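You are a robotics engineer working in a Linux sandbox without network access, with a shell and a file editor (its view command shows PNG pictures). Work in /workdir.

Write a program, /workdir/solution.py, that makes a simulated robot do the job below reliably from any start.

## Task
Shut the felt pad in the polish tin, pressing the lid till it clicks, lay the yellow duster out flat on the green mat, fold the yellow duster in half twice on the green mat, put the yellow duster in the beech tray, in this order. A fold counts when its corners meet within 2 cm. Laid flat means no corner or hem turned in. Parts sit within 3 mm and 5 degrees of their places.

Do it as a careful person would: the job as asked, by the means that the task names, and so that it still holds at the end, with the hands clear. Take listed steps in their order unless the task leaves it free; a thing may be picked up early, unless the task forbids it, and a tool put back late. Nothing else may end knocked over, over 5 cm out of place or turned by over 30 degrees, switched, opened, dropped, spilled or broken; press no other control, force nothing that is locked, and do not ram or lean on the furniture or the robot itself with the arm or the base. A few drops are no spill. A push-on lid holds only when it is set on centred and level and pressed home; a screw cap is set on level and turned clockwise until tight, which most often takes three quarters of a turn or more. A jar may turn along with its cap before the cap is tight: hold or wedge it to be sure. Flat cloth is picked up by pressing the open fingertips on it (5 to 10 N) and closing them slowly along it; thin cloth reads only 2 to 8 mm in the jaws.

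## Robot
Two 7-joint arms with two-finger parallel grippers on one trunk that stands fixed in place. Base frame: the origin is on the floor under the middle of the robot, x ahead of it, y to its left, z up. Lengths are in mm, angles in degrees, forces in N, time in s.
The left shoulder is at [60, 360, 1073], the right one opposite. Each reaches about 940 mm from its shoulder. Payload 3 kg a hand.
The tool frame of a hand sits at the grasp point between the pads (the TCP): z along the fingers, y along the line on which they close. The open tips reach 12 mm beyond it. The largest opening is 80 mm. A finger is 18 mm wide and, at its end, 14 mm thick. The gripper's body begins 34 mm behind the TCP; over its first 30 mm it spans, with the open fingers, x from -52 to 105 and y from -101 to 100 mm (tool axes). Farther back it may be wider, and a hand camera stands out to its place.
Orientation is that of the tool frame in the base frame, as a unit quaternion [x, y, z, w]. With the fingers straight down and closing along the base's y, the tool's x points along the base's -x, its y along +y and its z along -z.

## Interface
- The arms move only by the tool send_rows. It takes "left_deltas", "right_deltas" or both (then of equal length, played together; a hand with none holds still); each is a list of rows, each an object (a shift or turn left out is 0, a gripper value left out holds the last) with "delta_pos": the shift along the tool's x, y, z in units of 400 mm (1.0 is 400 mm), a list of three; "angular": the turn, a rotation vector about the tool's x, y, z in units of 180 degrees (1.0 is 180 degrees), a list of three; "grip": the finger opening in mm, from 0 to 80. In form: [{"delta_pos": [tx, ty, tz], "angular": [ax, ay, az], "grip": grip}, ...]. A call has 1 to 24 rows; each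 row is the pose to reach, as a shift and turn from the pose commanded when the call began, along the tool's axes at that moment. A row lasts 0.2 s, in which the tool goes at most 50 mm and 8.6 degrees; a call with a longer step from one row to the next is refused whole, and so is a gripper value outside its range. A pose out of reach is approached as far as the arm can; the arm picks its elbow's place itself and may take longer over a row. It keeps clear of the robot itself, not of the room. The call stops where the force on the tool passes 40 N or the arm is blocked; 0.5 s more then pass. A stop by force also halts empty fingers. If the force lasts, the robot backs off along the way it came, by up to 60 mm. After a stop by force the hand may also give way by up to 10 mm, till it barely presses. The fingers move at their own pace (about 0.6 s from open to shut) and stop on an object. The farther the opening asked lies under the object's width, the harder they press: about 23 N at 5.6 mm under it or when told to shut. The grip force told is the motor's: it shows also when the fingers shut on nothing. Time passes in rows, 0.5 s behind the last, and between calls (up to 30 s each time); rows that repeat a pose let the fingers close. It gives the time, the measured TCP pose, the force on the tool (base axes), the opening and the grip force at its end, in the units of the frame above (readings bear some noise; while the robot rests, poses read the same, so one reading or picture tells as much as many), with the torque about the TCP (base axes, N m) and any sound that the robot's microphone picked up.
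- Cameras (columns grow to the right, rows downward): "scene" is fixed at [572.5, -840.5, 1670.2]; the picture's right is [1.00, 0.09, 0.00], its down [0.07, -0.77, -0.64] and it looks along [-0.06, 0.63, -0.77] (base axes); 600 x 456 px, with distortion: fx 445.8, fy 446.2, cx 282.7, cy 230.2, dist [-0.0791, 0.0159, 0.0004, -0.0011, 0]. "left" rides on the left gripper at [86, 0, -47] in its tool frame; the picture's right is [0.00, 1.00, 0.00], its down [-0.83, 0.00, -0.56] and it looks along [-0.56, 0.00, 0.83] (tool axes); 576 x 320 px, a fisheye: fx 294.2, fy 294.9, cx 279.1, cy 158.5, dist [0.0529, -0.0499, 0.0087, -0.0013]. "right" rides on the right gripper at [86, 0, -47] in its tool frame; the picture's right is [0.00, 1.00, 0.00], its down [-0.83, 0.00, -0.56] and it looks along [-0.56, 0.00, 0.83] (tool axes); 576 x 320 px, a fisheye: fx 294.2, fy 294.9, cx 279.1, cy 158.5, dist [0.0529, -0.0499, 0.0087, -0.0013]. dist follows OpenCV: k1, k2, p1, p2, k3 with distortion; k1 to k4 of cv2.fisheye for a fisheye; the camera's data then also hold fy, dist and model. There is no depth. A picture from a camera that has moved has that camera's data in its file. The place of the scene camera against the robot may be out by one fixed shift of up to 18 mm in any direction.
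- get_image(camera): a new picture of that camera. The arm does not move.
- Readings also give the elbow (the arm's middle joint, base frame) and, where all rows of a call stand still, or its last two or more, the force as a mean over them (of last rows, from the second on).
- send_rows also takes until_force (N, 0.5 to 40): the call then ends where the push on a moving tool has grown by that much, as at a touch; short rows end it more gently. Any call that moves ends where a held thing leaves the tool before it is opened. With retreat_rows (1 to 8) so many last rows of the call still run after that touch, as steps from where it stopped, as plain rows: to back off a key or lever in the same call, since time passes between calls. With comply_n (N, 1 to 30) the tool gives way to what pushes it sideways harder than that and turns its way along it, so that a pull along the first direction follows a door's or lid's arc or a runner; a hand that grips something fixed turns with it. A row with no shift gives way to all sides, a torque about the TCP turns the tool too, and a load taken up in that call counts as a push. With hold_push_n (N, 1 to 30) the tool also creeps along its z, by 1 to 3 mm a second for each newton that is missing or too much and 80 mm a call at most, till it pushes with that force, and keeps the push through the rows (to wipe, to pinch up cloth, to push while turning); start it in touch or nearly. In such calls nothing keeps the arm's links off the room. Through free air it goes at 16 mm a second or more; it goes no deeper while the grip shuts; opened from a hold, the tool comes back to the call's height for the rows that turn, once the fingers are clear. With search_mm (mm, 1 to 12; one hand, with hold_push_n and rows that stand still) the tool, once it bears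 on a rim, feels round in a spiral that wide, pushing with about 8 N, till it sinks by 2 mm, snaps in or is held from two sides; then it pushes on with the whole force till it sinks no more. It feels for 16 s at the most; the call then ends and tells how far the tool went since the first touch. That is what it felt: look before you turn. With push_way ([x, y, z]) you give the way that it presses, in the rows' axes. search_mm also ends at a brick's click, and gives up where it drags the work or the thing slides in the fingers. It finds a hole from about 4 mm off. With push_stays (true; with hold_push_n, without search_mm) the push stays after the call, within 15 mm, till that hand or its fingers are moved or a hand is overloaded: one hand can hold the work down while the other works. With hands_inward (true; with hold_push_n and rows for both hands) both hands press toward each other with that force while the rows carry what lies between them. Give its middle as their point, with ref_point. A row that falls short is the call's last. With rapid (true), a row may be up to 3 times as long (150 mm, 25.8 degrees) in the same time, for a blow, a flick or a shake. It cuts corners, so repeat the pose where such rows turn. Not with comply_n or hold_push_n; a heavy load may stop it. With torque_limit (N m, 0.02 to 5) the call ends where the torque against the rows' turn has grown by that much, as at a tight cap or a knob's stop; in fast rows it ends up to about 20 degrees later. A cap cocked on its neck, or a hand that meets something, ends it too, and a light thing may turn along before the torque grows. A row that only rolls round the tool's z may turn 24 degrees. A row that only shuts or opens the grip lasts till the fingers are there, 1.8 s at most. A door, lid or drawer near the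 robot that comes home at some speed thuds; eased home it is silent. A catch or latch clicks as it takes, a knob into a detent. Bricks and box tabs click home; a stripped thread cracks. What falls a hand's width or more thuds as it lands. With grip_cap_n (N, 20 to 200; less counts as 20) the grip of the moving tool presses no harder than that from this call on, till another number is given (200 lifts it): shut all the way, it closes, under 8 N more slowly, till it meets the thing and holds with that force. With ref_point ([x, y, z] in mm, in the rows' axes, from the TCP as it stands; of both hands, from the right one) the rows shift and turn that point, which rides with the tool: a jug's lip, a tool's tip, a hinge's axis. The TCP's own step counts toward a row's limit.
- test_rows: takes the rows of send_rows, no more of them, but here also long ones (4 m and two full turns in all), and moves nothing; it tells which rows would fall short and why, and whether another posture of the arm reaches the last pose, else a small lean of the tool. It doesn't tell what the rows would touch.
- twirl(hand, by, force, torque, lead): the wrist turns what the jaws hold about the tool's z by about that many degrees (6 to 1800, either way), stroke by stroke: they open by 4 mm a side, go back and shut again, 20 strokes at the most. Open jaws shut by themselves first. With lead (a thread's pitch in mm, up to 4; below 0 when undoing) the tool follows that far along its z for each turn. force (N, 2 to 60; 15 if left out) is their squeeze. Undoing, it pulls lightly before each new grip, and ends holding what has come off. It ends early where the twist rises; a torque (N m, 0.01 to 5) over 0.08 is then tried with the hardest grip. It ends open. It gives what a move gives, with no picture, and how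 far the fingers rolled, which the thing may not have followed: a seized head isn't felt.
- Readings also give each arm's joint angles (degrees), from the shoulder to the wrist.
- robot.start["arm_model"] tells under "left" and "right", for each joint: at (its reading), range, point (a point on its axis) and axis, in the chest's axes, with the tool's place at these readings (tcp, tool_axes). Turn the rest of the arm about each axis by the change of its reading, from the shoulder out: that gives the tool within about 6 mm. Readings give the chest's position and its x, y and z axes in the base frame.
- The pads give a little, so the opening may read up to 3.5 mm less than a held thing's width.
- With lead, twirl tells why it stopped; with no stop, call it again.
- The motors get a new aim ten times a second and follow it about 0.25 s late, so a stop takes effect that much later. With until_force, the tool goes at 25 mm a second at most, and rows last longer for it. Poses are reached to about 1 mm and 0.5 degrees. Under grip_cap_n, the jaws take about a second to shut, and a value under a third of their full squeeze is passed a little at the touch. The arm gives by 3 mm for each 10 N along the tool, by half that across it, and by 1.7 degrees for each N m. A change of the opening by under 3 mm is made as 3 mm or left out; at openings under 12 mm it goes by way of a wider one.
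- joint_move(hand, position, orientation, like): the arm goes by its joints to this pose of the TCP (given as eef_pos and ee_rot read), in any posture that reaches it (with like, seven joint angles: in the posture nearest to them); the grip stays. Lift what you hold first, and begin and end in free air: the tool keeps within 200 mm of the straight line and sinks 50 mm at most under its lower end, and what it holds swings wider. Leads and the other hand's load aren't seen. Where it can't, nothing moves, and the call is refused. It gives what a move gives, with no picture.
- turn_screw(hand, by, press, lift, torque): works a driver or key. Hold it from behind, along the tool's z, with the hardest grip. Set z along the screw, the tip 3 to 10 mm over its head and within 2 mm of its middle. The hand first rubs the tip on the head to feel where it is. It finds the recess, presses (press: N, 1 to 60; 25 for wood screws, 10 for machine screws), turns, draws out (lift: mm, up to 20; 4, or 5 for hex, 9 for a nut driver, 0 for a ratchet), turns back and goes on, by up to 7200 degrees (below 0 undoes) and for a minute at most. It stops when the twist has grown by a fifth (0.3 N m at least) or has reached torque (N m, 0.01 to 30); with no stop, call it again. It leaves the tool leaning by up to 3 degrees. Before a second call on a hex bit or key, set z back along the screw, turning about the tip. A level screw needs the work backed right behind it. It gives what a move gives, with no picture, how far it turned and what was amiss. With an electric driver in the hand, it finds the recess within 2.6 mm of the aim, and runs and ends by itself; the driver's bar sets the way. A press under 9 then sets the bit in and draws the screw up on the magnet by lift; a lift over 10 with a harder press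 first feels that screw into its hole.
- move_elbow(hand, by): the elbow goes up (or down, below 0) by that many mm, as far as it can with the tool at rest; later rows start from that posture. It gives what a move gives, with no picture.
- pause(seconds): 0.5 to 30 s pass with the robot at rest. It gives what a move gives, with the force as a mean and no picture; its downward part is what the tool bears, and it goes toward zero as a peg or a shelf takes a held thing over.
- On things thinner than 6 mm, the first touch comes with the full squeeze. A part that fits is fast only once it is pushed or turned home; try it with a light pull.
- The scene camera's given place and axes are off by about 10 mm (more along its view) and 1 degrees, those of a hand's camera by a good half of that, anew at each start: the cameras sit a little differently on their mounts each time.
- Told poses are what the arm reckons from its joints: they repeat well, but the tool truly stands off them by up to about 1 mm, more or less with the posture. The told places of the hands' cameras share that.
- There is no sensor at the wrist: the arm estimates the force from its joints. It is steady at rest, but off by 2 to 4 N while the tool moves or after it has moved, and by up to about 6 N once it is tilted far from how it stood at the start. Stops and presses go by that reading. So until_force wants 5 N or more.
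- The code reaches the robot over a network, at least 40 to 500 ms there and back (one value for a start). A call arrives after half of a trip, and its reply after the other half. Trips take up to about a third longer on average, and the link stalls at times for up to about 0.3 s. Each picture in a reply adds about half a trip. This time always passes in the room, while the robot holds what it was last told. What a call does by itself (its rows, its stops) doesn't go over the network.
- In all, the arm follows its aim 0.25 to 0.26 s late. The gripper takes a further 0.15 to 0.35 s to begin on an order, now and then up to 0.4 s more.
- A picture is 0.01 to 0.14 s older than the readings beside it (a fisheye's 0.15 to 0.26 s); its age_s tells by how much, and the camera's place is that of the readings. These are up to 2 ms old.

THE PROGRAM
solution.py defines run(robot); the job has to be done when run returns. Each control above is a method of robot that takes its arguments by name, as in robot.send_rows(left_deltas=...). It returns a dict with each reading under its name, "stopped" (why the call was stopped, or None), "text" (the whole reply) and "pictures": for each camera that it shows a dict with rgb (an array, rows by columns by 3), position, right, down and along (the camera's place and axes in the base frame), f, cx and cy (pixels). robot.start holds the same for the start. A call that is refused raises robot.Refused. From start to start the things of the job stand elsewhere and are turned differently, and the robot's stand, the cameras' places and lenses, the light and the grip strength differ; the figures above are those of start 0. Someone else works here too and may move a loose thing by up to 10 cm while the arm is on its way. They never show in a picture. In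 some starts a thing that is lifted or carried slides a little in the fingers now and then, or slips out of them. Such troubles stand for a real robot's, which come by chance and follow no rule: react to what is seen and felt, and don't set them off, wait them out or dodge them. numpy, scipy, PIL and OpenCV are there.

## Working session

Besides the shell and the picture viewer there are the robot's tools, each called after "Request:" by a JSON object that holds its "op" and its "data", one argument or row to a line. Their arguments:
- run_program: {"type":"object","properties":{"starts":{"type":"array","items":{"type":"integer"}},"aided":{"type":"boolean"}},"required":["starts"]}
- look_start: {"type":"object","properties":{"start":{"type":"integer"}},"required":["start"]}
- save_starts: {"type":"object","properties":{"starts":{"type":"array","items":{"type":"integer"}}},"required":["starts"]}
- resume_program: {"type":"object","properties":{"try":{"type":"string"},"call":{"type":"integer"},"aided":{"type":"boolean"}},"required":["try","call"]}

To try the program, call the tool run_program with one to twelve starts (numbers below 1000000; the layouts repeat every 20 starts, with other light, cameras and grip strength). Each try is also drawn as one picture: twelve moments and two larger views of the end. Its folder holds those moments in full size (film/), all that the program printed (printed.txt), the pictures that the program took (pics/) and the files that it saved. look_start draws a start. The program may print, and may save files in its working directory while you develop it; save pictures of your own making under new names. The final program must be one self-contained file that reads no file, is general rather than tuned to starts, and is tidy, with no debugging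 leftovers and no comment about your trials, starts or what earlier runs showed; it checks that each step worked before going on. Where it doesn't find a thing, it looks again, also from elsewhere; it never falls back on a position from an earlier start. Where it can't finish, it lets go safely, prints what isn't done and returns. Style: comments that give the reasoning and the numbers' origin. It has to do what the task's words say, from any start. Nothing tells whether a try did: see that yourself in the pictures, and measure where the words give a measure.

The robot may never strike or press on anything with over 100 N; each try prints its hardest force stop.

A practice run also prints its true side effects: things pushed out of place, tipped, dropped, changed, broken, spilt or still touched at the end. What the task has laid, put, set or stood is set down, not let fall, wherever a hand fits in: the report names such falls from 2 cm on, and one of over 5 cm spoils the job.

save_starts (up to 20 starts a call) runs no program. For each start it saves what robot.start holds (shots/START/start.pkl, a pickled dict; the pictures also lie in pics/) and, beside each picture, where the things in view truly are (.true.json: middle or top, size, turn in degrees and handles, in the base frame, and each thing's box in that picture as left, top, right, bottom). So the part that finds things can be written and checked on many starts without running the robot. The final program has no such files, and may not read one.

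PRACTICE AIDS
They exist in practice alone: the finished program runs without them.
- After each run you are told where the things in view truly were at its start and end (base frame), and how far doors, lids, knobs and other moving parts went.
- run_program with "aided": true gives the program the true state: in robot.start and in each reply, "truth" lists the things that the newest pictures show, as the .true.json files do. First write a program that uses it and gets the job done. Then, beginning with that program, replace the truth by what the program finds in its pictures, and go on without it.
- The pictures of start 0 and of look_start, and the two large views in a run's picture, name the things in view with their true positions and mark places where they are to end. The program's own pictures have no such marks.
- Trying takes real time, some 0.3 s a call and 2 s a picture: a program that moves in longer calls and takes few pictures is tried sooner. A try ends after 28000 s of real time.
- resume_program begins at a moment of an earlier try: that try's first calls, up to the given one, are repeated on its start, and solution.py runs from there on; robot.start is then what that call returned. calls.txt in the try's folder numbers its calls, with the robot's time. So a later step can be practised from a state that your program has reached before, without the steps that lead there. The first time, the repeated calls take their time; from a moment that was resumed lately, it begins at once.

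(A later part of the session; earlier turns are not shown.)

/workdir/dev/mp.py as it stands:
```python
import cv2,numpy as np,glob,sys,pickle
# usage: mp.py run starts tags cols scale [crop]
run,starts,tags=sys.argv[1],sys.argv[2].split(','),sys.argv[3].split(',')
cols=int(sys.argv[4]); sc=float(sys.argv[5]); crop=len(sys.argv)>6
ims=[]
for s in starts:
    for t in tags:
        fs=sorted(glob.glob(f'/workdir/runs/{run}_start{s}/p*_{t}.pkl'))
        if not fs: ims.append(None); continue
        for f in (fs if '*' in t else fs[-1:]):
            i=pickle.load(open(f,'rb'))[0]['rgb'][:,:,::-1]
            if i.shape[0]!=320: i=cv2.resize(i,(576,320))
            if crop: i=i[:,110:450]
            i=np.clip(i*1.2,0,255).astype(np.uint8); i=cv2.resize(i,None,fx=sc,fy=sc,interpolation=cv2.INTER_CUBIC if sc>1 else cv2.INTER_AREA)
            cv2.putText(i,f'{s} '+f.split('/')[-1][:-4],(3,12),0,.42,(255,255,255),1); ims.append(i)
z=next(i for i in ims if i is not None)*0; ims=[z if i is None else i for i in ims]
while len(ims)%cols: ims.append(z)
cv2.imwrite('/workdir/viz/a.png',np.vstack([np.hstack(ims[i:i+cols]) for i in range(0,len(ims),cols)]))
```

Request:
{"op": "run_program", "data": {
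  "starts": [1,10,15,4,13,17,9,6,2,16,19,12],
  "aided": true
}}

```text
start 1: the program ran to its end; ended at 302 s after 174 calls; force stops 0; side effects: none; picture: runs/022_start1/film.png
truly, at the start (base frame, mm): polish tin middle [684.0, -244.0, 760.0], turned 18.0 degrees; felt pad middle [670.0, -432.0, 749.0], turned -178.0 degrees; red tin lid middle [686.0, -353.0, 748.0], turned 117.0 degrees; yellow duster middle [523.0, 222.0, 765.0], its own corners [[390.0, 195.0, 761.0], [358.0, 270.0, 761.0], [658.0, 253.0, 774.0], [687.0, 171.0, 761.0]], 37% lying open; green mat top [488.0, 0.0, 740.0], turned -90.0 degrees; beech tray top [422.0, -323.0, 746.0], turned -76.0 degrees; polished walnut board middle [523.0, 223.0, 750.0], turned -103.0 degrees; beech tray middle [422.0, -323.0, 753.0], turned -76.0 degrees; raised ash panel middle [513.0, 485.0, 808.0], turned -90.0 degrees; raised ash panel middle [583.0, 485.0, 808.0], turned -90.0 degrees; oak end rail middle [368.0, 460.0, 750.0], turned -91.0 degrees
truly, at the end (base frame, mm): polish tin middle [684.0, -244.0, 760.0], turned 18.0 degrees; felt pad middle [670.0, -432.0, 749.0], turned -178.0 degrees; red tin lid middle [686.0, -353.0, 748.0], turned 117.0 degrees; yellow duster middle [427.0, -339.0, 751.0], its own corners [[482.0, -247.0, 747.0], [485.0, -245.0, 749.0], [471.0, -244.0, 750.0], [479.0, -271.0, 752.0]], 27% lying open; green mat top [488.0, 0.0, 740.0], turned -90.0 degrees; beech tray top [422.0, -324.0, 746.0], turned -76.0 degrees; raised ash panel middle [513.0, 485.0, 808.0], turned -90.0 degrees; raised ash panel middle [583.0, 485.0, 808.0], turned -90.0 degrees; beech tray middle [422.0, -324.0, 753.0], turned -76.0 degrees; oak end rail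 middle [368.0, 460.0, 750.0], turned -91.0 degrees; polished walnut board middle [522.0, 247.0, 750.0], turned -97.0 degrees; oak double grooved rail middle [368.0, 530.0, 750.0], turned -88.0 degrees; oak end rail middle [368.0, 600.0, 750.0], turned -85.0 degrees
variant 14 0
   board 45 [-1. 24.  0.] 6 170
   flat 0.98
   fold1 c1-c0 (-2, 7) c2-c3 (4, 4)
   ov 16 11 lifted [799, 810] [(2.9, 32), (2.5, 32)]
   fold2 max 15 c1,c0,c3,c2 [(2, 6), (4, -2), (-10, -3), (5, -1)] 0.26 778.0
   slid max 15 c1,c0,c3,c2 [(2, 6), (3, -2), (-10, -3), (4, -1)] 0.26 778.0
   hang [801, 799, 830, 801] [(3.2, 33)]
   final max 29 c1,c0,c3,c2 [(6, 7), (4, 4), (-20, -5), (10, -6)] 0.27 778.0

start 10: the program ran to its end; ended at 327 s after 165 calls; force stops 0; side effects: none; picture: runs/022_start10/film.png
truly, at the start (base frame, mm): polish tin middle [582.0, -373.0, 760.0], turned -51.0 degrees; felt pad middle [704.0, -296.0, 749.0], turned -123.0 degrees; red tin lid middle [755.0, -384.0, 748.0], turned 90.0 degrees; yellow duster middle [467.0, 292.0, 764.0], its own corners [[344.0, 233.0, 761.0], [297.0, 298.0, 759.0], [591.0, 354.0, 770.0], [639.0, 281.0, 761.0]], 37% lying open; green mat top [488.0, 0.0, 740.0], turned -90.0 degrees; beech tray top [407.0, -306.0, 746.0], turned -89.0 degrees; beech tray middle [407.0, -306.0, 753.0], turned -89.0 degrees; polished walnut board middle [490.0, 244.0, 750.0], turned -93.0 degrees; raised ash panel middle [583.0, 485.0, 808.0], turned -90.0 degrees; raised ash panel middle [513.0, 485.0, 808.0], turned -90.0 degrees
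truly, at the end (base frame, mm): polish tin middle [582.0, -373.0, 760.0], turned -51.0 degrees; felt pad middle [704.0, -296.0, 749.0], turned -123.0 degrees; red tin lid middle [755.0, -384.0, 748.0], turned 90.0 degrees; yellow duster middle [406.0, -321.0, 751.0], its own corners [[481.0, -243.0, 747.0], [482.0, -242.0, 749.0], [471.0, -237.0, 750.0], [472.0, -264.0, 752.0]], 26% lying open; green mat top [488.0, 0.0, 740.0], turned -90.0 degrees; beech tray top [406.0, -306.0, 746.0], turned -89.0 degrees; raised ash panel middle [513.0, 485.0, 808.0], turned -90.0 degrees; raised ash panel middle [583.0, 485.0, 808.0], turned -90.0 degrees; beech tray middle [406.0, -306.0, 753.0], turned -89.0 degrees; oak end rail middle [368.0, 460.0, 750.0], turned -91.0 degrees; polished walnut board middle [490.0, 244.0, 750.0], turned -93.0 degrees; oak double grooved rail middle [368.0, 530.0, 750.0], turned -88.0 degrees; oak end rail middle [368.0, 600.0, 750.0], turned -85.0 degrees
variant 11 1
   flat 1.0
   fold1 c1-c0 (-4, 4) c2-c3 (3, 3)
   ov 13 9 lifted [798, 809] [(2.7, 26), (2.7, 26)]
   fold2 max 15 c1,c0,c3,c2 [(1, 3), (5, -2), (-10, -2), (4, 0)] 0.26 767.0
   slid max 15 c1,c0,c3,c2 [(1, 2), (5, -2), (-10, -2), (3, 0)] 0.27 767.0
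   hang [803, 799, 829, 800] [(3.3, 26)]
   final max 27 c1,c0,c3,c2 [(5, 6), (4, 4), (-18, -5), (9, -5)] 0.27 775.0

start 15: the program ran to its end; ended at 323 s after 183 calls; force stops 0; side effects: none; picture: runs/022_start15/film.png
truly, at the start (base frame, mm): polish tin middle [742.0, -420.0, 760.0], turned 54.0 degrees; felt pad middle [679.0, -532.0, 749.0], turned -67.0 degrees; red tin lid middle [745.0, -298.0, 748.0], turned -9.0 degrees; yellow duster middle [474.0, 195.0, 761.0], its own corners [[357.0, 127.0, 761.0], [303.0, 185.0, 761.0], [592.0, 265.0, 748.0], [645.0, 203.0, 760.0]], 37% lying open; green mat top [488.0, -100.0, 740.0], turned -90.0 degrees; beech tray top [456.0, -313.0, 746.0], turned -101.0 degrees; polished walnut board middle [459.0, 125.0, 750.0], turned -84.0 degrees; raised ash panel middle [583.0, 385.0, 808.0], turned -90.0 degrees; raised ash panel middle [513.0, 385.0, 808.0], turned -90.0 degrees; beech tray middle [456.0, -313.0, 753.0], turned -101.0 degrees; oak end rail middle [368.0, 360.0, 750.0], turned -91.0 degrees
truly, at the end (base frame, mm): polish tin middle [742.0, -420.0, 760.0], turned 54.0 degrees; felt pad middle [679.0, -532.0, 749.0], turned -67.0 degrees; red tin lid middle [745.0, -298.0, 748.0], turned -9.0 degrees; yellow duster middle [446.0, -339.0, 751.0], its own corners [[535.0, -284.0, 747.0], [534.0, -276.0, 750.0], [527.0, -273.0, 754.0], [524.0, -288.0, 755.0]], 27% lying open; green mat top [488.0, -100.0, 740.0], turned -90.0 degrees; beech tray top [456.0, -313.0, 746.0], turned -102.0 degrees; raised ash panel middle [513.0, 385.0, 808.0], turned -90.0 degrees; raised ash panel middle [583.0, 385.0, 808.0], turned -90.0 degrees; beech tray middle [456.0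, -313.0, 753.0], turned -102.0 degrees; oak end rail middle [368.0, 360.0, 750.0], turned -91.0 degrees; oak double grooved rail middle [368.0, 430.0, 750.0], turned -88.0 degrees; oak end rail middle [368.0, 500.0, 750.0], turned -85.0 degrees; polished walnut board middle [462.0, 143.0, 750.0], turned -87.0 degrees
variant 17 0
   board 23 [ 3. 18.  0.] -3 178
   flat 1.0
   fold1 c1-c0 (-3, 6) c2-c3 (4, 2)
   ov 17 13 lifted [804, 811] [(2.7, 24), (2.7, 24)]
   fold2 max 12 c1,c0,c3,c2 [(0, 6), (2, -1), (-6, -3), (4, -3)] 0.26 770.0
   slid max 13 c1,c0,c3,c2 [(-1, 6), (3, -1), (-7, -3), (5, -2)] 0.26 771.0
   hang [810, 810, 828, 810] [(6.8, 7)]
   final max 16 c1,c0,c3,c2 [(5, 3), (-3, 5), (-9, -4), (6, -4)] 0.26 773.0

start 4: the program crashed; ended at 108 s after 76 calls; force stops 1, the hardest at 40 N; side effects: pk cloth is still touched; picture: runs/022_start4/film.png
truly, at the start (base frame, mm): polish tin middle [816.0, -485.0, 760.0], turned -64.0 degrees; felt pad middle [892.0, -272.0, 749.0], turned 143.0 degrees; red tin lid middle [689.0, -585.0, 748.0], turned 69.0 degrees; yellow duster middle [569.0, 218.0, 755.0], its own corners [[449.0, 163.0, 741.0], [399.0, 227.0, 741.0], [692.0, 274.0, 743.0], [737.0, 204.0, 753.0]], 38% lying open; green mat top [588.0, -100.0, 740.0], turned -90.0 degrees; beech tray top [566.0, -324.0, 746.0], turned -69.0 degrees; polished walnut board middle [705.0, 117.0, 750.0], turned -109.0 degrees; raised ash panel middle [613.0, 385.0, 808.0], turned -90.0 degrees
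truly, at the end (base frame, mm): polish tin middle [833.0, -505.0, 760.0], turned -84.0 degrees; felt pad middle [892.0, -272.0, 749.0], turned 143.0 degrees; red tin lid middle [689.0, -585.0, 748.0], turned 69.0 degrees; yellow duster middle [474.0, -138.0, 745.0], its own corners [[407.0, -23.0, 741.0], [468.0, 24.0, 741.0], [546.0, -241.0, 748.0], [521.0, -295.0, 741.0]], 38% lying open; green mat top [588.0, -100.0, 740.0], turned -90.0 degrees; beech tray top [686.0, -419.0, 746.0], turned -62.0 degrees; beech tray middle [686.0, -419.0, 753.0], turned -62.0 degrees; polished walnut board middle [705.0, 117.0, 750.0], turned -109.0 degrees; oak end rail middle [468.0, 360.0, 750.0], turned -91.0 degrees; raised ash panel middle [613.0, 385.0, 808.0], turned -90.0 degrees
variant 14 1
   board 66 [0. 0. 0.] 0 108
Traceback (most recent call last):
  File "solution.py", line 422, in run
    goal = fetch(b); unpleat(b, goal, 40)
                     ~~~~~~~^^^^^^^^^^^^^
  File "solution.py", line 317, in unpleat
    ready(b, sp); land(b, sp, Ws, 746); gather(b, sp, Ws, cap=cap); print('  tt', S, [(b.last[h + '_opening'], b.last[h + '_grasp_force']) for h in H])
                                        ~~~~~~^^^^^^^^^^^^^^^^^^^^
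  File "solution.py", line 264, in gather
    b.send({h: [(b.cmd[h][0], sp[h][1], w) for w in [Ws[h], Ws[h], to[h]]] for h in sp}, hold_push_n=push, **({'grip_cap_n': cap} if cap else {})); show2(b, sp, 'pinch')
    ~~~~~~^^^^^^^^^^^^^^^^^^^^^^^^^^^^^^^^^^^^^^^^^^^^^^^^^^^^^^^^^^^^^^^^^^^^^^^^^^^^^^^^^^^^^^^^^^^^^^^^^^^^^^^^^^^^^^^^^^^^^^^^^^^^^^^^^^^^^^^^
  File "solution.py", line 30, in send
    s.last = s.r.send_rows(**args, **kw)
             ~~~~~~~~~~~~~^^^^^^^^^^^^^^
Refused: row 1 steps farther than a row can; nothing moved

start 13: the program ran to its end; ended at 301 s after 180 calls; force stops 3, the hardest at 49 N; side effects: none; picture: runs/022_start13/film.png
truly, at the start (base frame, mm): polish tin middle [580.0, -451.0, 760.0], turned 165.0 degrees; felt pad middle [788.0, -269.0, 749.0], turned -94.0 degrees; red tin lid middle [877.0, -367.0, 748.0], turned -45.0 degrees; yellow duster middle [579.0, 232.0, 765.0], its own corners [[457.0, 172.0, 761.0], [407.0, 235.0, 761.0], [701.0, 296.0, 774.0], [750.0, 225.0, 758.0]], 37% lying open; green mat top [588.0, -50.0, 740.0], turned -90.0 degrees; beech tray top [590.0, -268.0, 746.0], turned -90.0 degrees; beech tray middle [590.0, -268.0, 753.0], turned -90.0 degrees; polished walnut board middle [553.0, 268.0, 750.0], turned -90.0 degrees; raised ash panel middle [613.0, 435.0, 808.0], turned -90.0 degrees; raised ash panel middle [683.0, 435.0, 808.0], turned -90.0 degrees; oak end rail middle [468.0, 410.0, 750.0], turned -91.0 degrees
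truly, at the end (base frame, mm): polish tin middle [580.0, -463.0, 760.0], turned 164.0 degrees; felt pad middle [882.0, -271.0, 749.0], turned -90.0 degrees; red tin lid middle [891.0, -367.0, 748.0], turned -44.0 degrees; yellow duster middle [590.0, -280.0, 751.0], its own corners [[667.0, -204.0, 747.0], [667.0, -202.0, 750.0], [660.0, -199.0, 750.0], [659.0, -228.0, 755.0]], 27% lying open; green mat top [588.0, -50.0, 740.0], turned -90.0 degrees; beech tray top [590.0, -269.0, 746.0], turned -90.0 degrees; raised ash panel middle [613.0, 435.0, 808.0], turned -90.0 degrees; raised ash panel middle [683.0, 435.0, 808.0], turned -90.0 degrees; beech tray middle [590.0, -269.0, 753.0], turned -90.0 degrees; oak end rail middle [468.0, 410.0, 750.0], turned -91.0 degrees; oak double grooved rail middle [468.0, 480.0, 750.0], turned -88.0 degrees; polished walnut board middle [553.0, 268.0, 750.0], turned -90.0 degrees; oak end rail middle [468.0, 550.0, 750.0], turned -85.0 degrees
variant 11 0
   flat 0.97
   fold1 c1-c0 (-3, 6) c2-c3 (8, 5)
   ov 13 5 lifted [798, 809] [(2.6, 36), (2.6, 37)]
   fold2 max 16 c1,c0,c3,c2 [(2, 3), (4, -4), (-11, -1), (4, 2)] 0.27 768.0
   slid max 17 c1,c0,c3,c2 [(2, 3), (5, -3), (-11, -1), (5, 2)] 0.27 768.0
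   hang [802, 801, 833, 802] [(3.3, 36)]
   final max 29 c1,c0,c3,c2 [(6, 4), (5, 4), (-20, -4), (9, -3)] 0.26 774.0

start 17: the program crashed; ended at 105 s after 73 calls; force stops 0; side effects: none; picture: runs/022_start17/film.png
truly, at the start (base frame, mm): polish tin middle [813.0, -56.0, 760.0], turned 124.0 degrees; felt pad middle [731.0, -191.0, 749.0], turned -73.0 degrees; red tin lid middle [673.0, -357.0, 748.0], turned 119.0 degrees; yellow duster middle [568.0, 391.0, 764.0], its own corners [[447.0, 329.0, 761.0], [397.0, 391.0, 761.0], [690.0, 456.0, 773.0], [740.0, 386.0, 761.0]], 38% lying open; green mat top [588.0, 100.0, 740.0], turned -90.0 degrees; beech tray top [522.0, -141.0, 746.0], turned -108.0 degrees; polished walnut board middle [573.0, 358.0, 750.0], turned -75.0 degrees; beech tray middle [522.0, -141.0, 753.0], turned -108.0 degrees; raised ash panel middle [613.0, 585.0, 808.0], turned -90.0 degrees; raised ash panel middle [683.0, 585.0, 808.0], turned -90.0 degrees; oak end rail middle [468.0, 560.0, 750.0], turned -91.0 degrees
truly, at the end (base frame, mm): polish tin middle [813.0, -56.0, 760.0], turned 124.0 degrees; felt pad middle [731.0, -191.0, 749.0], turned -73.0 degrees; red tin lid middle [673.0, -357.0, 748.0], turned 119.0 degrees; yellow duster middle [466.0, 84.0, 751.0], its own corners [[421.0, 204.0, 741.0], [486.0, 241.0, 741.0], [529.0, 6.0, 761.0], [529.0, -18.0, 760.0]], 31% lying open; green mat top [588.0, 100.0, 740.0], turned -90.0 degrees; beech tray top [521.0, -142.0, 746.0], turned -108.0 degrees; polished walnut board middle [574.0, 367.0, 750.0], turned -77.0 degrees; oak end rail middle [468.0, 560.0, 750.0], turned -91.0 degrees; oak double grooved rail middle [468.0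, 630.0, 750.0], turned -88.0 degrees; beech tray middle [521.0, -142.0, 753.0], turned -108.0 degrees; raised ash panel middle [613.0, 585.0, 808.0], turned -90.0 degrees; raised ash panel middle [683.0, 585.0, 808.0], turned -90.0 degrees
variant 17 1
   board 15 [1. 9. 0.] -2 173
Traceback (most recent call last):
  File "solution.py", line 422, in run
    goal = fetch(b); unpleat(b, goal, 40)
                     ~~~~~~~^^^^^^^^^^^^^
  File "solution.py", line 317, in unpleat
    ready(b, sp); land(b, sp, Ws, 746); gather(b, sp, Ws, cap=cap); print('  tt', S, [(b.last[h + '_opening'], b.last[h + '_grasp_force']) for h in H])
                                        ~~~~~~^^^^^^^^^^^^^^^^^^^^
  File "solution.py", line 264, in gather
    b.send({h: [(b.cmd[h][0], sp[h][1], w) for w in [Ws[h], Ws[h], to[h]]] for h in sp}, hold_push_n=push, **({'grip_cap_n': cap} if cap else {})); show2(b, sp, 'pinch')
    ~~~~~~^^^^^^^^^^^^^^^^^^^^^^^^^^^^^^^^^^^^^^^^^^^^^^^^^^^^^^^^^^^^^^^^^^^^^^^^^^^^^^^^^^^^^^^^^^^^^^^^^^^^^^^^^^^^^^^^^^^^^^^^^^^^^^^^^^^^^^^^
  File "solution.py", line 30, in send
    s.last = s.r.send_rows(**args, **kw)
             ~~~~~~~~~~~~~^^^^^^^^^^^^^^
Refused: row 1 steps farther than a row can; nothing moved

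start 9: the program crashed; ended at 103 s after 60 calls; force stops 4, the hardest at 40 N; side effects: pk cloth is still touched; picture: runs/022_start9/film.png
truly, at the start (base frame, mm): polish tin middle [825.0, -203.0, 760.0], turned 124.0 degrees; felt pad middle [877.0, -328.0, 749.0], turned 42.0 degrees; red tin lid middle [808.0, -505.0, 748.0], turned -78.0 degrees; yellow duster middle [567.0, 180.0, 759.0], its own corners [[451.0, 121.0, 741.0], [397.0, 184.0, 741.0], [690.0, 242.0, 772.0], [739.0, 171.0, 761.0]], 37% lying open; green mat top [588.0, -100.0, 740.0], turned -90.0 degrees; beech tray top [521.0, -360.0, 746.0], turned -72.0 degrees; polished walnut board middle [701.0, 149.0, 750.0], turned -95.0 degrees; beech tray middle [521.0, -360.0, 753.0], turned -72.0 degrees; raised ash panel middle [613.0, 385.0, 808.0], turned -90.0 degrees; raised ash panel middle [683.0, 385.0, 808.0], turned -90.0 degrees; oak end rail middle [468.0, 360.0, 750.0], turned -91.0 degrees
truly, at the end (base frame, mm): polish tin middle [825.0, -203.0, 760.0], turned 124.0 degrees; felt pad middle [877.0, -328.0, 749.0], turned 42.0 degrees; red tin lid middle [808.0, -505.0, 748.0], turned -78.0 degrees; yellow duster middle [562.0, 62.0, 752.0], its own corners [[433.0, 36.0, 741.0], [404.0, 105.0, 741.0], [694.0, 65.0, 768.0], [731.0, 45.0, 749.0]], 41% lying open; green mat top [588.0, -100.0, 740.0], turned -90.0 degrees; beech tray top [521.0, -426.0, 746.0], turned -90.0 degrees; polished walnut board middle [701.0, 149.0, 750.0], turned -95.0 degrees; oak end rail middle [468.0, 360.0, 750.0], turned -91.0 degrees; raised ash panel middle [683.0, 385.0, 808.0], turned -90.0 degrees; raised ash panel middle [613.0, 385.0, 808.0], turned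 -90.0 degrees; oak double grooved rail middle [468.0, 430.0, 750.0], turned -88.0 degrees; oak end rail middle [468.0, 500.0, 750.0], turned -85.0 degrees
variant 14 0
Traceback (most recent call last):
  File "solution.py", line 422, in run
    goal = fetch(b); unpleat(b, goal, 40)
                     ~~~~~~~^^^^^^^^^^^^^
  File "solution.py", line 317, in unpleat
    ready(b, sp); land(b, sp, Ws, 746); gather(b, sp, Ws, cap=cap); print('  tt', S, [(b.last[h + '_opening'], b.last[h + '_grasp_force']) for h in H])
                                        ~~~~~~^^^^^^^^^^^^^^^^^^^^
  File "solution.py", line 264, in gather
    b.send({h: [(b.cmd[h][0], sp[h][1], w) for w in [Ws[h], Ws[h], to[h]]] for h in sp}, hold_push_n=push, **({'grip_cap_n': cap} if cap else {})); show2(b, sp, 'pinch')
    ~~~~~~^^^^^^^^^^^^^^^^^^^^^^^^^^^^^^^^^^^^^^^^^^^^^^^^^^^^^^^^^^^^^^^^^^^^^^^^^^^^^^^^^^^^^^^^^^^^^^^^^^^^^^^^^^^^^^^^^^^^^^^^^^^^^^^^^^^^^^^^
  File "solution.py", line 30, in send
    s.last = s.r.send_rows(**args, **kw)
             ~~~~~~~~~~~~~^^^^^^^^^^^^^^
Refused: row 1 steps farther than a row can; nothing moved

start 6: the program ran to its end; ended at 308 s after 181 calls; force stops 0; side effects: none; picture: runs/022_start6/film.png
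truly, at the start (base frame, mm): polish tin middle [787.0, -346.0, 760.0], turned 105.0 degrees; felt pad middle [702.0, -526.0, 749.0], turned -6.0 degrees; red tin lid middle [543.0, -532.0, 748.0], turned 169.0 degrees; yellow duster middle [516.0, 184.0, 765.0], its own corners [[393.0, 129.0, 761.0], [346.0, 195.0, 761.0], [642.0, 242.0, 773.0], [688.0, 169.0, 761.0]], 37% lying open; green mat top [538.0, -100.0, 740.0], turned -90.0 degrees; beech tray top [520.0, -327.0, 746.0], turned -94.0 degrees; beech tray middle [520.0, -327.0, 753.0], turned -94.0 degrees; polished walnut board middle [509.0, 154.0, 750.0], turned -97.0 degrees
truly, at the end (base frame, mm): polish tin middle [787.0, -346.0, 760.0], turned 105.0 degrees; felt pad middle [702.0, -526.0, 749.0], turned -6.0 degrees; red tin lid middle [545.0, -575.0, 748.0], turned 168.0 degrees; yellow duster middle [513.0, -348.0, 751.0], its own corners [[594.0, -282.0, 747.0], [592.0, -279.0, 748.0], [586.0, -274.0, 748.0], [585.0, -286.0, 754.0]], 28% lying open; green mat top [538.0, -100.0, 740.0], turned -90.0 degrees; beech tray top [519.0, -328.0, 746.0], turned -94.0 degrees; raised ash panel middle [563.0, 385.0, 808.0], turned -90.0 degrees; raised ash panel middle [633.0, 385.0, 808.0], turned -90.0 degrees; beech tray middle [519.0, -328.0, 753.0], turned -94.0 degrees; oak end rail middle [418.0, 360.0, 750.0], turned -91.0 degrees; oak double grooved rail middle [418.0, 430.0, 750.0], turned -88.0 degrees; oak end rail middle [418.0, 500.0, 750.0], turned -85.0 degrees; polished walnut board middle [509.0, 154.0, 750.0], turned -97.0 degrees
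variant 11 1
   flat 1.0
   fold1 c1-c0 (-4, 7) c2-c3 (2, 4)
   ov 13 11 lifted [804, 810] [(3.3, 13), (2.7, 36)]
   fold2 max 12 c1,c0,c3,c2 [(-1, 0), (3, -6), (-5, 1), (2, 6)] 0.28 765.0
   slid max 12 c1,c0,c3,c2 [(-1, 0), (4, -6), (-5, 1), (2, 6)] 0.27 765.0
   hang [813, 812, 827, 812] [(4.2, 4)]
   final max 13 c1,c0,c3,c2 [(2, 2), (-1, 5), (-6, -4), (6, -3)] 0.27 770.0

start 2: the program ran to its end; ended at 347 s after 169 calls; force stops 0; side effects: none; picture: runs/022_start2/film.png
truly, at the start (base frame, mm): polish tin middle [648.0, -237.0, 760.0], turned -177.0 degrees; felt pad middle [789.0, -361.0, 749.0], turned 129.0 degrees; red tin lid middle [789.0, -214.0, 748.0], turned 75.0 degrees; yellow duster middle [517.0, 312.0, 758.0], its own corners [[400.0, 253.0, 743.0], [348.0, 319.0, 741.0], [640.0, 371.0, 746.0], [684.0, 299.0, 744.0]], 36% lying open; green mat top [538.0, 0.0, 740.0], turned -90.0 degrees; beech tray top [462.0, -288.0, 746.0], turned -80.0 degrees; polished walnut board middle [607.0, 222.0, 750.0], turned -108.0 degrees; beech tray middle [462.0, -288.0, 753.0], turned -80.0 degrees; raised ash panel middle [563.0, 485.0, 808.0], turned -90.0 degrees; raised ash panel middle [633.0, 485.0, 808.0], turned -90.0 degrees; oak end rail middle [418.0, 460.0, 750.0], turned -91.0 degrees; oak double grooved rail middle [418.0, 530.0, 750.0], turned -88.0 degrees
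truly, at the end (base frame, mm): polish tin middle [648.0, -237.0, 760.0], turned -177.0 degrees; felt pad middle [789.0, -361.0, 749.0], turned 129.0 degrees; red tin lid middle [789.0, -214.0, 748.0], turned 75.0 degrees; yellow duster middle [463.0, -301.0, 751.0], its own corners [[524.0, -213.0, 747.0], [526.0, -212.0, 749.0], [516.0, -211.0, 750.0], [524.0, -238.0, 752.0]], 26% lying open; green mat top [538.0, 0.0, 740.0], turned -90.0 degrees; beech tray top [462.0, -289.0, 746.0], turned -80.0 degrees; raised ash panel middle [563.0, 485.0, 808.0], turned -90.0 degrees; raised ash panel middle [633.0, 485.0, 808.0], turned -90.0 degrees; beech tray middle [462.0, -289.0, 753.0], turned -80.0 degrees; oak end rail middle [418.0, 460.0, 750.0], turned -91.0 degrees; oak double grooved rail middle [418.0, 530.0, 750.0], turned -88.0 degrees; polished walnut board middle [610.0, 254.0, 750.0], turned -100.0 degrees; oak end rail middle [418.0, 600.0, 750.0], turned -85.0 degrees
variant 17 0
   board 59 [ 3. 32.  0.] 8 169
   flat 1.0
   fold1 c1-c0 (-3, 7) c2-c3 (2, 2)
   ov 18 15 lifted [804, 810] [(3.1, 39), (2.6, 39)]
   fold2 max 12 c1,c0,c3,c2 [(0, 5), (3, -2), (-8, -2), (4, 0)] 0.26 765.0
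   slid max 12 c1,c0,c3,c2 [(0, 5), (3, -2), (-8, -2), (4, -1)] 0.26 766.0
   hang [804, 799, 831, 804] [(3.8, 5)]
   final max 28 c1,c0,c3,c2 [(6, 4), (6, 2), (-20, -2), (8, -5)] 0.27 775.0

start 16: the program ran to its end; ended at 296 s after 159 calls; force stops 0; side effects: none; picture: runs/022_start16/film.png
truly, at the start (base frame, mm): polish tin middle [648.0, -216.0, 760.0], turned -13.0 degrees; felt pad middle [780.0, -264.0, 749.0], turned -86.0 degrees; red tin lid middle [673.0, -340.0, 748.0], turned -44.0 degrees; yellow duster middle [518.0, 284.0, 759.0], its own corners [[402.0, 223.0, 741.0], [348.0, 290.0, 741.0], [641.0, 346.0, 773.0], [689.0, 274.0, 761.0]], 37% lying open; green mat top [538.0, 0.0, 740.0], turned -90.0 degrees; beech tray top [455.0, -246.0, 746.0], turned -99.0 degrees; beech tray middle [455.0, -246.0, 753.0], turned -99.0 degrees; polished walnut board middle [660.0, 306.0, 750.0], turned -95.0 degrees; raised ash panel middle [563.0, 485.0, 808.0], turned -90.0 degrees; raised ash panel middle [633.0, 485.0, 808.0], turned -90.0 degrees; oak end rail middle [418.0, 460.0, 750.0], turned -91.0 degrees
truly, at the end (base frame, mm): polish tin middle [648.0, -216.0, 760.0], turned -13.0 degrees; felt pad middle [780.0, -264.0, 749.0], turned -86.0 degrees; red tin lid middle [673.0, -340.0, 748.0], turned -44.0 degrees; yellow duster middle [450.0, -269.0, 751.0], its own corners [[534.0, -212.0, 747.0], [528.0, -200.0, 747.0], [526.0, -194.0, 748.0], [521.0, -210.0, 752.0]], 27% lying open; green mat top [538.0, 0.0, 740.0], turned -90.0 degrees; beech tray top [456.0, -247.0, 746.0], turned -99.0 degrees; raised ash panel middle [563.0, 485.0, 808.0], turned -90.0 degrees; raised ash panel middle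 [633.0, 485.0, 808.0], turned -90.0 degrees; beech tray middle [456.0, -247.0, 753.0], turned -99.0 degrees; oak end rail middle [418.0, 460.0, 750.0], turned -91.0 degrees; oak double grooved rail middle [418.0, 530.0, 750.0], turned -88.0 degrees; polished walnut board middle [660.0, 306.0, 750.0], turned -95.0 degrees; oak end rail middle [418.0, 600.0, 750.0], turned -85.0 degrees
variant 14 1
   flat 1.0
   fold1 c1-c0 (-2, 4) c2-c3 (5, 5)
   ov 17 12 lifted [802, 810] [(3.6, 6), (2.6, 40)]
   fold2 max 14 c1,c0,c3,c2 [(-1, -2), (1, -5), (-7, 1), (6, 6)] 0.28 773.0
   slid max 15 c1,c0,c3,c2 [(0, -2), (2, -6), (-8, 2), (6, 6)] 0.28 773.0
   hang [808, 809, 825, 803] [(3.4, 40)]
   final max 19 c1,c0,c3,c2 [(4, 1), (-7, 8), (-7, -5), (9, -3)] 0.27 772.0

start 19: the program ran to its end; ended at 285 s after 157 calls; force stops 0; side effects: none; picture: runs/022_start19/film.png
truly, at the start (base frame, mm): polish tin middle [762.0, -146.0, 760.0], turned -77.0 degrees; felt pad middle [617.0, -244.0, 749.0], turned 105.0 degrees; red tin lid middle [609.0, -365.0, 748.0], turned -1.0 degrees; yellow duster middle [522.0, 332.0, 764.0], its own corners [[398.0, 279.0, 761.0], [357.0, 342.0, 741.0], [648.0, 390.0, 773.0], [694.0, 317.0, 761.0]], 36% lying open; green mat top [538.0, 50.0, 740.0], turned -90.0 degrees; beech tray top [443.0, -187.0, 746.0], turned -94.0 degrees; beech tray middle [443.0, -187.0, 753.0], turned -94.0 degrees; polished walnut board middle [586.0, 320.0, 750.0], turned -105.0 degrees; raised ash panel middle [563.0, 535.0, 808.0], turned -90.0 degrees; oak end rail middle [418.0, 510.0, 750.0], turned -91.0 degrees; raised ash panel middle [633.0, 535.0, 808.0], turned -90.0 degrees; oak double grooved rail middle [418.0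, 580.0, 750.0], turned -88.0 degrees
truly, at the end (base frame, mm): polish tin middle [762.0, -146.0, 760.0], turned -77.0 degrees; felt pad middle [617.0, -244.0, 749.0], turned 105.0 degrees; red tin lid middle [609.0, -365.0, 748.0], turned -1.0 degrees; yellow duster middle [436.0, -196.0, 752.0], its own corners [[515.0, -126.0, 747.0], [512.0, -122.0, 749.0], [504.0, -118.0, 750.0], [501.0, -128.0, 752.0]], 27% lying open; green mat top [538.0, 50.0, 740.0], turned -90.0 degrees; beech tray top [443.0, -187.0, 746.0], turned -94.0 degrees; raised ash panel middle [563.0, 535.0, 808.0], turned -90.0 degrees; raised ash panel middle [633.0, 535.0, 808.0], turned -90.0 degrees; beech tray middle [443.0, -187.0, 753.0], turned -94.0 degrees; polished walnut board middle [586.0, 320.0, 750.0], turned -105.0 degrees; oak end rail middle [418.0, 510.0, 750.0], turned -91.0 degrees; oak double grooved rail middle [418.0, 580.0, 750.0], turned -88.0 degrees; oak end rail middle [418.0, 650.0, 750.0], turned -85.0 degrees
variant 11 0
   flat 1.0
   fold1 c1-c0 (0, 4) c2-c3 (4, 1)
   ov 13 8 lifted [796, 806] [(2.6, 37), (2.6, 36)]
   fold2 max 13 c1,c0,c3,c2 [(-1, 4), (0, -1), (-6, -3), (7, -1)] 0.27 769.0
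   slid max 13 c1,c0,c3,c2 [(-1, 4), (-1, 0), (-6, -2), (7, 0)] 0.27 770.0
   hang [797, 799, 809, 795] [(4.8, 5)]
   final max 15 c1,c0,c3,c2 [(2, 4), (-2, 7), (-5, -7), (5, -5)] 0.27 775.0

start 12: the program ran to its end; ended at 323 s after 161 calls; force stops 0; side effects: none; picture: runs/022_start12/film.png
truly, at the start (base frame, mm): polish tin middle [669.0, -341.0, 760.0], turned -66.0 degrees; felt pad middle [711.0, -245.0, 749.0], turned 4.0 degrees; red tin lid middle [873.0, -263.0, 748.0], turned 30.0 degrees; yellow duster middle [575.0, 294.0, 764.0], its own corners [[454.0, 234.0, 761.0], [405.0, 297.0, 760.0], [698.0, 359.0, 764.0], [747.0, 288.0, 761.0]], 38% lying open; green mat top [588.0, 0.0, 740.0], turned -90.0 degrees; beech tray top [491.0, -263.0, 746.0], turned -92.0 degrees; polished walnut board middle [594.0, 247.0, 750.0], turned -95.0 degrees
truly, at the end (base frame, mm): polish tin middle [669.0, -341.0, 760.0], turned -66.0 degrees; felt pad middle [711.0, -245.0, 749.0], turned 4.0 degrees; red tin lid middle [873.0, -263.0, 748.0], turned 30.0 degrees; yellow duster middle [489.0, -284.0, 751.0], its own corners [[573.0, -220.0, 747.0], [569.0, -217.0, 750.0], [558.0, -209.0, 750.0], [559.0, -222.0, 752.0]], 26% lying open; green mat top [588.0, 0.0, 740.0], turned -90.0 degrees; beech tray top [491.0, -263.0, 746.0], turned -92.0 degrees; raised ash panel middle [613.0, 485.0, 808.0], turned -90.0 degrees; raised ash panel middle [683.0, 485.0, 808.0], turned -90.0 degrees; beech tray middle [491.0, -263.0, 753.0], turned -92.0 degrees; oak end rail middle [468.0, 460.0, 750.0], turned -91.0 degrees; polished walnut board middle [594.0, 247.0, 750.0], turned -95.0 degrees; oak double grooved rail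 middle [468.0, 530.0, 750.0], turned -88.0 degrees; oak end rail middle [468.0, 600.0, 750.0], turned -85.0 degrees
variant 17 1
   flat 1.0
   fold1 c1-c0 (-4, 5) c2-c3 (6, -1)
   ov 19 13 lifted [803, 812] [(3.7, 5), (2.6, 36)]
   fold2 max 12 c1,c0,c3,c2 [(-4, 1), (1, -4), (-5, 1), (7, 1)] 0.26 768.0
   slid max 13 c1,c0,c3,c2 [(-3, 1), (1, -3), (-5, 1), (8, 1)] 0.26 765.0
   hang [814, 812, 825, 809] [(6.6, 12)]
   final max 18 c1,c0,c3,c2 [(0, 5), (-3, 8), (-6, -5), (8, -7)] 0.27 775.0
```

```bash
cd /workdir; for s in 4 9 17 13; do echo "== $s"; grep -v "^  off.*\[\]$" runs/022_start$s/log.txt | grep -v "^     then" | cut -c1-250 | head -14; done; grep -h "out of reach" runs/022_start*/log.txt | sed 's/.*\(left\|right\) hand out of reach, approached as far as the arm can/\1/' | cut -c1-120 | sort | uniq -c | head -30; grep -c "out of reach" runs/022_start*/log.txt
```

```text
== 4
  off left 32.7 [ 583.1  -93.1 1094.8] [ 588. -125. 1100.] ['left hand out of reach, approached as far as the arm can: row 10 (row 10: the arm is stretched; short by 6.0 mm and 3.0 degrees)']
  off left 54.0 [ 583.4  -90.5 1093.3] [ 613.  -60. 1060.] ['left hand out of reach, approached as far as the arm can: row 1 (row 1: the arm is stretched; short by 2.0 mm and 3.0 degrees)']
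  off left 103.4 [ 583.4  -89.6 1091.5] [ 588.  -15. 1020.] ['left hand out of reach, approached as far as the arm can: row 1 (row 1: the arm is stretched; short by 8.0 mm and 7.0 degrees)']
  off left 392.9 [ 582.8  -91.6 1091.6] [ 588.  300. 1060.] ['left hand out of reach, approached as far as the arm can: row 1 (row 1: the arm is stretched; short by 31.0 mm and 7.0 degrees)']
  off right 305.9 [ 458.6 -348.1 1052.8] [ 588.  -75. 1100.] ['right hand out of reach, approached as far as the arm can: row 11 (row 11: the arm would meet the other arm; short by 27.0 mm and 4.0 degrees)']
  off right 253.1 [ 466.1 -346.1 1054.8] [ 613. -140. 1060.] ['right hand out of reach, approached as far as the arm can: row 1 (row 1: the arm would meet the other arm; short by 14.0 mm and 5.0 degrees)']
  off right 193.2 [ 463.2 -328.7 1052.9] [ 588. -185. 1020.] ['right hand out of reach, approached as far as the arm can: row 2 (row 2: the arm would meet the other arm; short by 16.0 mm and 7.0 degrees)']
  off right 212.1 [ 463.2 -328.7 1052.9] [ 588. -500. 1060.] ['right hand out of reach, approached as far as the arm can: row 1 (row 1: the arm would meet the other arm; short by 18.0 mm and 8.0 degrees)']
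STOPPED stopped in row 11 (right hand): the force on the tool passed its limit at 40 N (the readings are from after the stop); the commanded pose is now the measured one
wall t=32.7 right pos=[382.8, -208.4, 755.5] F=[0.7, -0.7, 0.4] open=0.0 gf=31.1 real=51
tray t=36.5 right pos=[566.1, -314.5, 762.3] F=[-1.2, -0.3, 0.4] open=0.0 gf=31.0 real=57
(array([ 686., -419.,    0.]), 28.0) [(array([ 566., -428.,    0.]), 0)]
lane -30.0 78.02865327176988 -71.5500916269848
  off left 284.8 [ 584.7  -89.7 1090.8] [ 569.  193. 1060.] ['left hand out of reach, approached as far as the arm can: row 1 (row 1: the arm is stretched; short by 21.0 mm and 7.0 degrees)', 'stops so far: 1, the hardest at 40 N']
== 9
  off left 57.2 [ 593.5  -68.8 1091.1] [ 588. -125. 1100.] ['left hand out of reach, approached as far as the arm can: row 10 (row 10: the arm would meet the other arm; short by 19.0 mm and 8.0 degrees)']
wall t=39.3 right pos=[485.4, -251.2, 763.2] F=[0.8, -0.1, 1.2] open=5.9 gf=26.3 real=52
tray t=41.0 right pos=[521.0, -310.4, 763.6] F=[0.5, 0.0, 0.0] open=5.9 gf=26.3 real=55
(array([ 521., -426.,    0.]), 0.0) [(array([ 521.        , -424.36458303,    0.        ]), 0)]
lane -26.364583032376856 148.63541696762314 -111.31132574092805
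press offset [15.01681374  9.97473334  0.        ]
press t=58.3 left pos=[586.4, 172.3, 779.8] F=[0.0, -1.2, 3.2] open=79.8 gf=0.0 real=82
glide t=60.2 left pos=[570.3, 52.9, 777.2] F=[-1.7, 1.1, 0.8] open=80.1 gf=0.1 real=92
retouch t=62.4 left pos=[570.0, 53.1, 752.3] F=[-1.5, -0.3, 0.2] open=80.1 gf=0.1 real=99
glide t=64.0 left pos=[567.0, 4.0, 751.7] F=[-2.0, -0.1, 0.5] open=80.1 gf=0.1 real=104
glide t=65.3 left pos=[569.7, -1.3, 751.9] F=[-0.2, -1.7, 2.5] open=79.8 gf=0.0 real=107
  off left 39.1 [ 585.1 -129.3 1027.8] [ 588.  -151.4 1060. ] ['left hand out of reach, approached as far as the arm can: row 8 (row 8: the arm is stretched; short by 38.0 mm and 4.0 degrees)', 'stops so far: 2, the hardest at 40 N']
  > strip0 70.3 [[436, 75, 741], [394, 140, 741], [676, 167, 764], [722, 142, 761]] 0.4 780.0 d01,32,03,12 77 52 294 284
STOPPED stopped in row 11 (left hand): the force on the tool passed its limit at 40 N (the readings are from after the stop); the commanded pose is now the measured one
== 17
  off right 33.0 [ 581.4   92.9 1096.4] [ 588.  125. 1100.] ['right hand out of reach, approached as far as the arm can: row 11 (row 11: the arm is stretched; short by 12.0 mm and 4.0 degrees)']
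  off right 57.2 [ 580.9   91.6 1095.2] [ 613.   60. 1060.] ['right hand out of reach, approached as far as the arm can: row 1 (row 1: the arm is stretched; short by 4.0 mm and 7.0 degrees)']
  off right 107.3 [ 581.    91.3 1095.1] [ 588.   15. 1020.] ['right hand out of reach, approached as far as the arm can: row 1 (row 1: the arm is stretched; short by 9.0 mm and 7.0 degrees)']
  off right 394.5 [ 580.6   92.8 1095.5] [ 588. -300. 1060.] ['right hand out of reach, approached as far as the arm can: row 1 (row 1: the arm is stretched; short by 31.0 mm and 7.0 degrees)']
  off right 562.9 [ 587.5   87.8 1093.4] [ 450. -450. 1000.] ['right hand out of reach, approached as far as the arm can: row 1 (row 1: the arm is stretched; short by 29.0 mm and 0.0 degrees)']
wall t=36.9 right pos=[610.8, -232.9, 830.6] F=[0.7, -0.6, 1.1] open=0.0 gf=29.2 real=53
tray t=40.3 right pos=[472.4, -315.5, 804.6] F=[2.8, -1.9, -1.0] open=0.0 gf=29.5 real=56
(array([ 522., -141.,    0.]), -18.0) [(array([ 522., -228.,    0.]), 0)]
lane -30.0 129.30887664697548 -92.3113257409281
press offset [-0.3175655   9.99495634  0.        ]
press t=55.1 left pos=[567.4, 400.5, 775.7] F=[-0.7, 0.4, 1.3] open=80.0 gf=0.1 real=78
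glide t=57.1 left pos=[607.0, 257.6, 772.8] F=[0.6, 1.5, -1.2] open=80.0 gf=0.0 real=88
retouch t=58.8 left pos=[607.4, 256.5, 756.4] F=[0.1, 0.2, 0.6] open=80.0 gf=0.0 real=95
glide t=60.3 left pos=[623.0, 199.1, 755.3] F=[-1.3, 2.2, 5.8] open=80.0 gf=0.1 real=103
== 13
  off left 72.4 [ 589.2  -68.5 1095.4] [ 613.  -10. 1060.] ['left hand out of reach, approached as far as the arm can: row 2 (row 2: the arm is stretched; short by 5.0 mm and 7.0 degrees)']
  off left 127.9 [ 589.2  -68.3 1095.4] [ 588.   35. 1020.] ['left hand out of reach, approached as far as the arm can: row 1 (row 1: the arm is stretched; short by 10.0 mm and 7.0 degrees)']
  off left 420.5 [ 589.5  -69.1 1094.6] [ 588.  350. 1060.] ['left hand out of reach, approached as far as the arm can: row 1 (row 1: the arm is stretched; short by 34.0 mm and 7.0 degrees)']
  off right 276.0 [ 538.3 -283.9 1018.2] [ 588.  -25. 1100.] ['right hand out of reach, approached as far as the arm can: row 3 (row 3: the arm would meet the other arm; short by 9.0 mm and 2.0 degrees)']
  off right 223.2 [ 775.6 -209.8 1115.1] [ 588. -135. 1020.] ['right hand out of reach, approached as far as the arm can: row 6 (row 6: the arm would meet the other arm; short by 10.0 mm and 4.0 degrees)']
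STOPPED stopped in row 16 (right hand): the force on the tool passed its limit at 46 N (the readings are from after the stop); the commanded pose is now the measured one
wall t=38.9 right pos=[706.3, -118.0, 785.5] F=[-0.8, 2.0, 0.1] open=0.0 gf=28.6 real=55
tray t=41.5 right pos=[749.8, -192.2, 761.9] F=[-0.2, 0.6, -1.5] open=0.0 gf=28.7 real=58
(array([ 593., -260.,    0.]), 0.0) [(array([ 750., -268.,    0.]), 0.0), (array([ 750., -308.,    0.]), 0.0)]
lane 40.0 233.0 -100.0
  off right 4.4 [ 527.1 -342.   996.2] [ 528. -340. 1000.] ['stops so far: 1, the hardest at 46 N']
  off left 277.8 [ 591.5  -68.3 1094.8] [ 579.  207. 1060.] ['left hand out of reach, approached as far as the arm can: row 1 (row 1: the arm is stretched; short by 21.0 mm and 7.0 degrees)', 'stops so far: 1, the hardest at 46 N']
press offset [-0.16692165  9.99860676  0.        ]
  off left 41.4 [537.6 238.6 901.4] [578.8 242.  900. ] ['stops so far: 1, the hardest at 46 N']
      1 left: row 1 (row 1: the arm is stretched; short by 10.0 mm and 1.0 degrees)', 'stops so far: 1, the hardest at 40 N']
      1 left: row 1 (row 1: the arm is stretched; short by 10.0 mm and 7.0 degrees)']
      1 left: row 1 (row 1: the arm is stretched; short by 2.0 mm and 3.0 degrees)']
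      1 left: row 1 (row 1: the arm is stretched; short by 21.0 mm and 7.0 degrees)', 'stops so far: 1, the hardest at 40 N']
      1 left: row 1 (row 1: the arm is stretched; short by 21.0 mm and 7.0 degrees)', 'stops so far: 1, the hardest at 46 N']
      1 left: row 1 (row 1: the arm is stretched; short by 31.0 mm and 7.0 degrees)']
      1 left: row 1 (row 1: the arm is stretched; short by 34.0 mm and 7.0 degrees)']
      1 left: row 1 (row 1: the arm is stretched; short by 7.0 mm and 0.0 degrees)', 'stops so far: 1, the hardest at 40 N']
      1 left: row 1 (row 1: the arm is stretched; short by 8.0 mm and 7.0 degrees)']
      1 left: row 10 (row 10: the arm is stretched; short by 6.0 mm and 3.0 degrees)']
      1 left: row 10 (row 10: the arm would meet the other arm; short by 19.0 mm and 8.0 degrees)']
      1 left: row 11 (row 11: the arm would meet the other arm; short by 6.0 mm and 2.0 degrees)']
      1 left: row 12 (row 12: the arm would meet the other arm; short by 12.0 mm and 5.0 degrees)']
      1 left: row 13 (row 13: the arm is stretched; short by 10.0 mm and 0.0 degrees)', 'stops so far: 1, the hardest at 40 N']
      1 left: row 13 (row 13: the arm is stretched; short by 14.0 mm and 5.0 degrees)', 'stops so far: 3, the hardest at 40 N']
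      1 left: row 13 (row 13: the arm is stretched; short by 19.0 mm and 7.0 degrees)', 'stops so far: 1, the hardest at 40 N']
      1 left: row 14 (row 14: the arm is stretched; short by 8.0 mm and 3.0 degrees)']
      1 left: row 2 (row 2: the arm is stretched; short by 5.0 mm and 7.0 degrees)']
      1 left: row 4 (row 4: the arm is stretched; short by 40.0 mm and 6.0 degrees)', 'stops so far: 1, the hardest at 40 N']
      1 left: row 4 (row 4: the arm is stretched; short by 5.0 mm and 1.0 degrees)']
      2 left: row 4 (row 4: the arm is stretched; short by 6.0 mm and 1.0 degrees)']
      1 left: row 7 (row 7: the arm is stretched; short by 11.0 mm and 1.0 degrees)']
      1 left: row 7 (row 7: the arm is stretched; short by 12.0 mm and 1.0 degrees)']
      1 left: row 7 (row 7: the arm would meet the other arm; short by 21.0 mm and 8.0 degrees)']
      1 left: row 8 (row 8: the arm is stretched; short by 38.0 mm and 4.0 degrees)', 'stops so far: 2, the hardest at 40 N']
      1 left: row 8 (row 8: the arm would meet the other arm; short by 36.0 mm and 4.0 degrees)']
      1 right: row 1 (row 1: the arm is stretched; short by 29.0 mm and 0.0 degrees)']
      1 right: row 1 (row 1: the arm is stretched; short by 31.0 mm and 7.0 degrees)']
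      1 right: row 1 (row 1: the arm is stretched; short by 4.0 mm and 7.0 degrees)']
      1 right: row 1 (row 1: the arm is stretched; short by 9.0 mm and 7.0 degrees)']
runs/022_start1/log.txt:0
runs/022_start10/log.txt:0
runs/022_start12/log.txt:0
runs/022_start13/log.txt:6
runs/022_start15/log.txt:3
runs/022_start16/log.txt:0
runs/022_start17/log.txt:7
runs/022_start19/log.txt:0
runs/022_start2/log.txt:0
runs/022_start4/log.txt:14
runs/022_start6/log.txt:7
runs/022_start9/log.txt:3
```

```bash
cd /workdir; python dev/mp.py 022 4,9,17,13 calL0,wall,onboard,strip0 4 0.9 c
```

```text
(no output)
```

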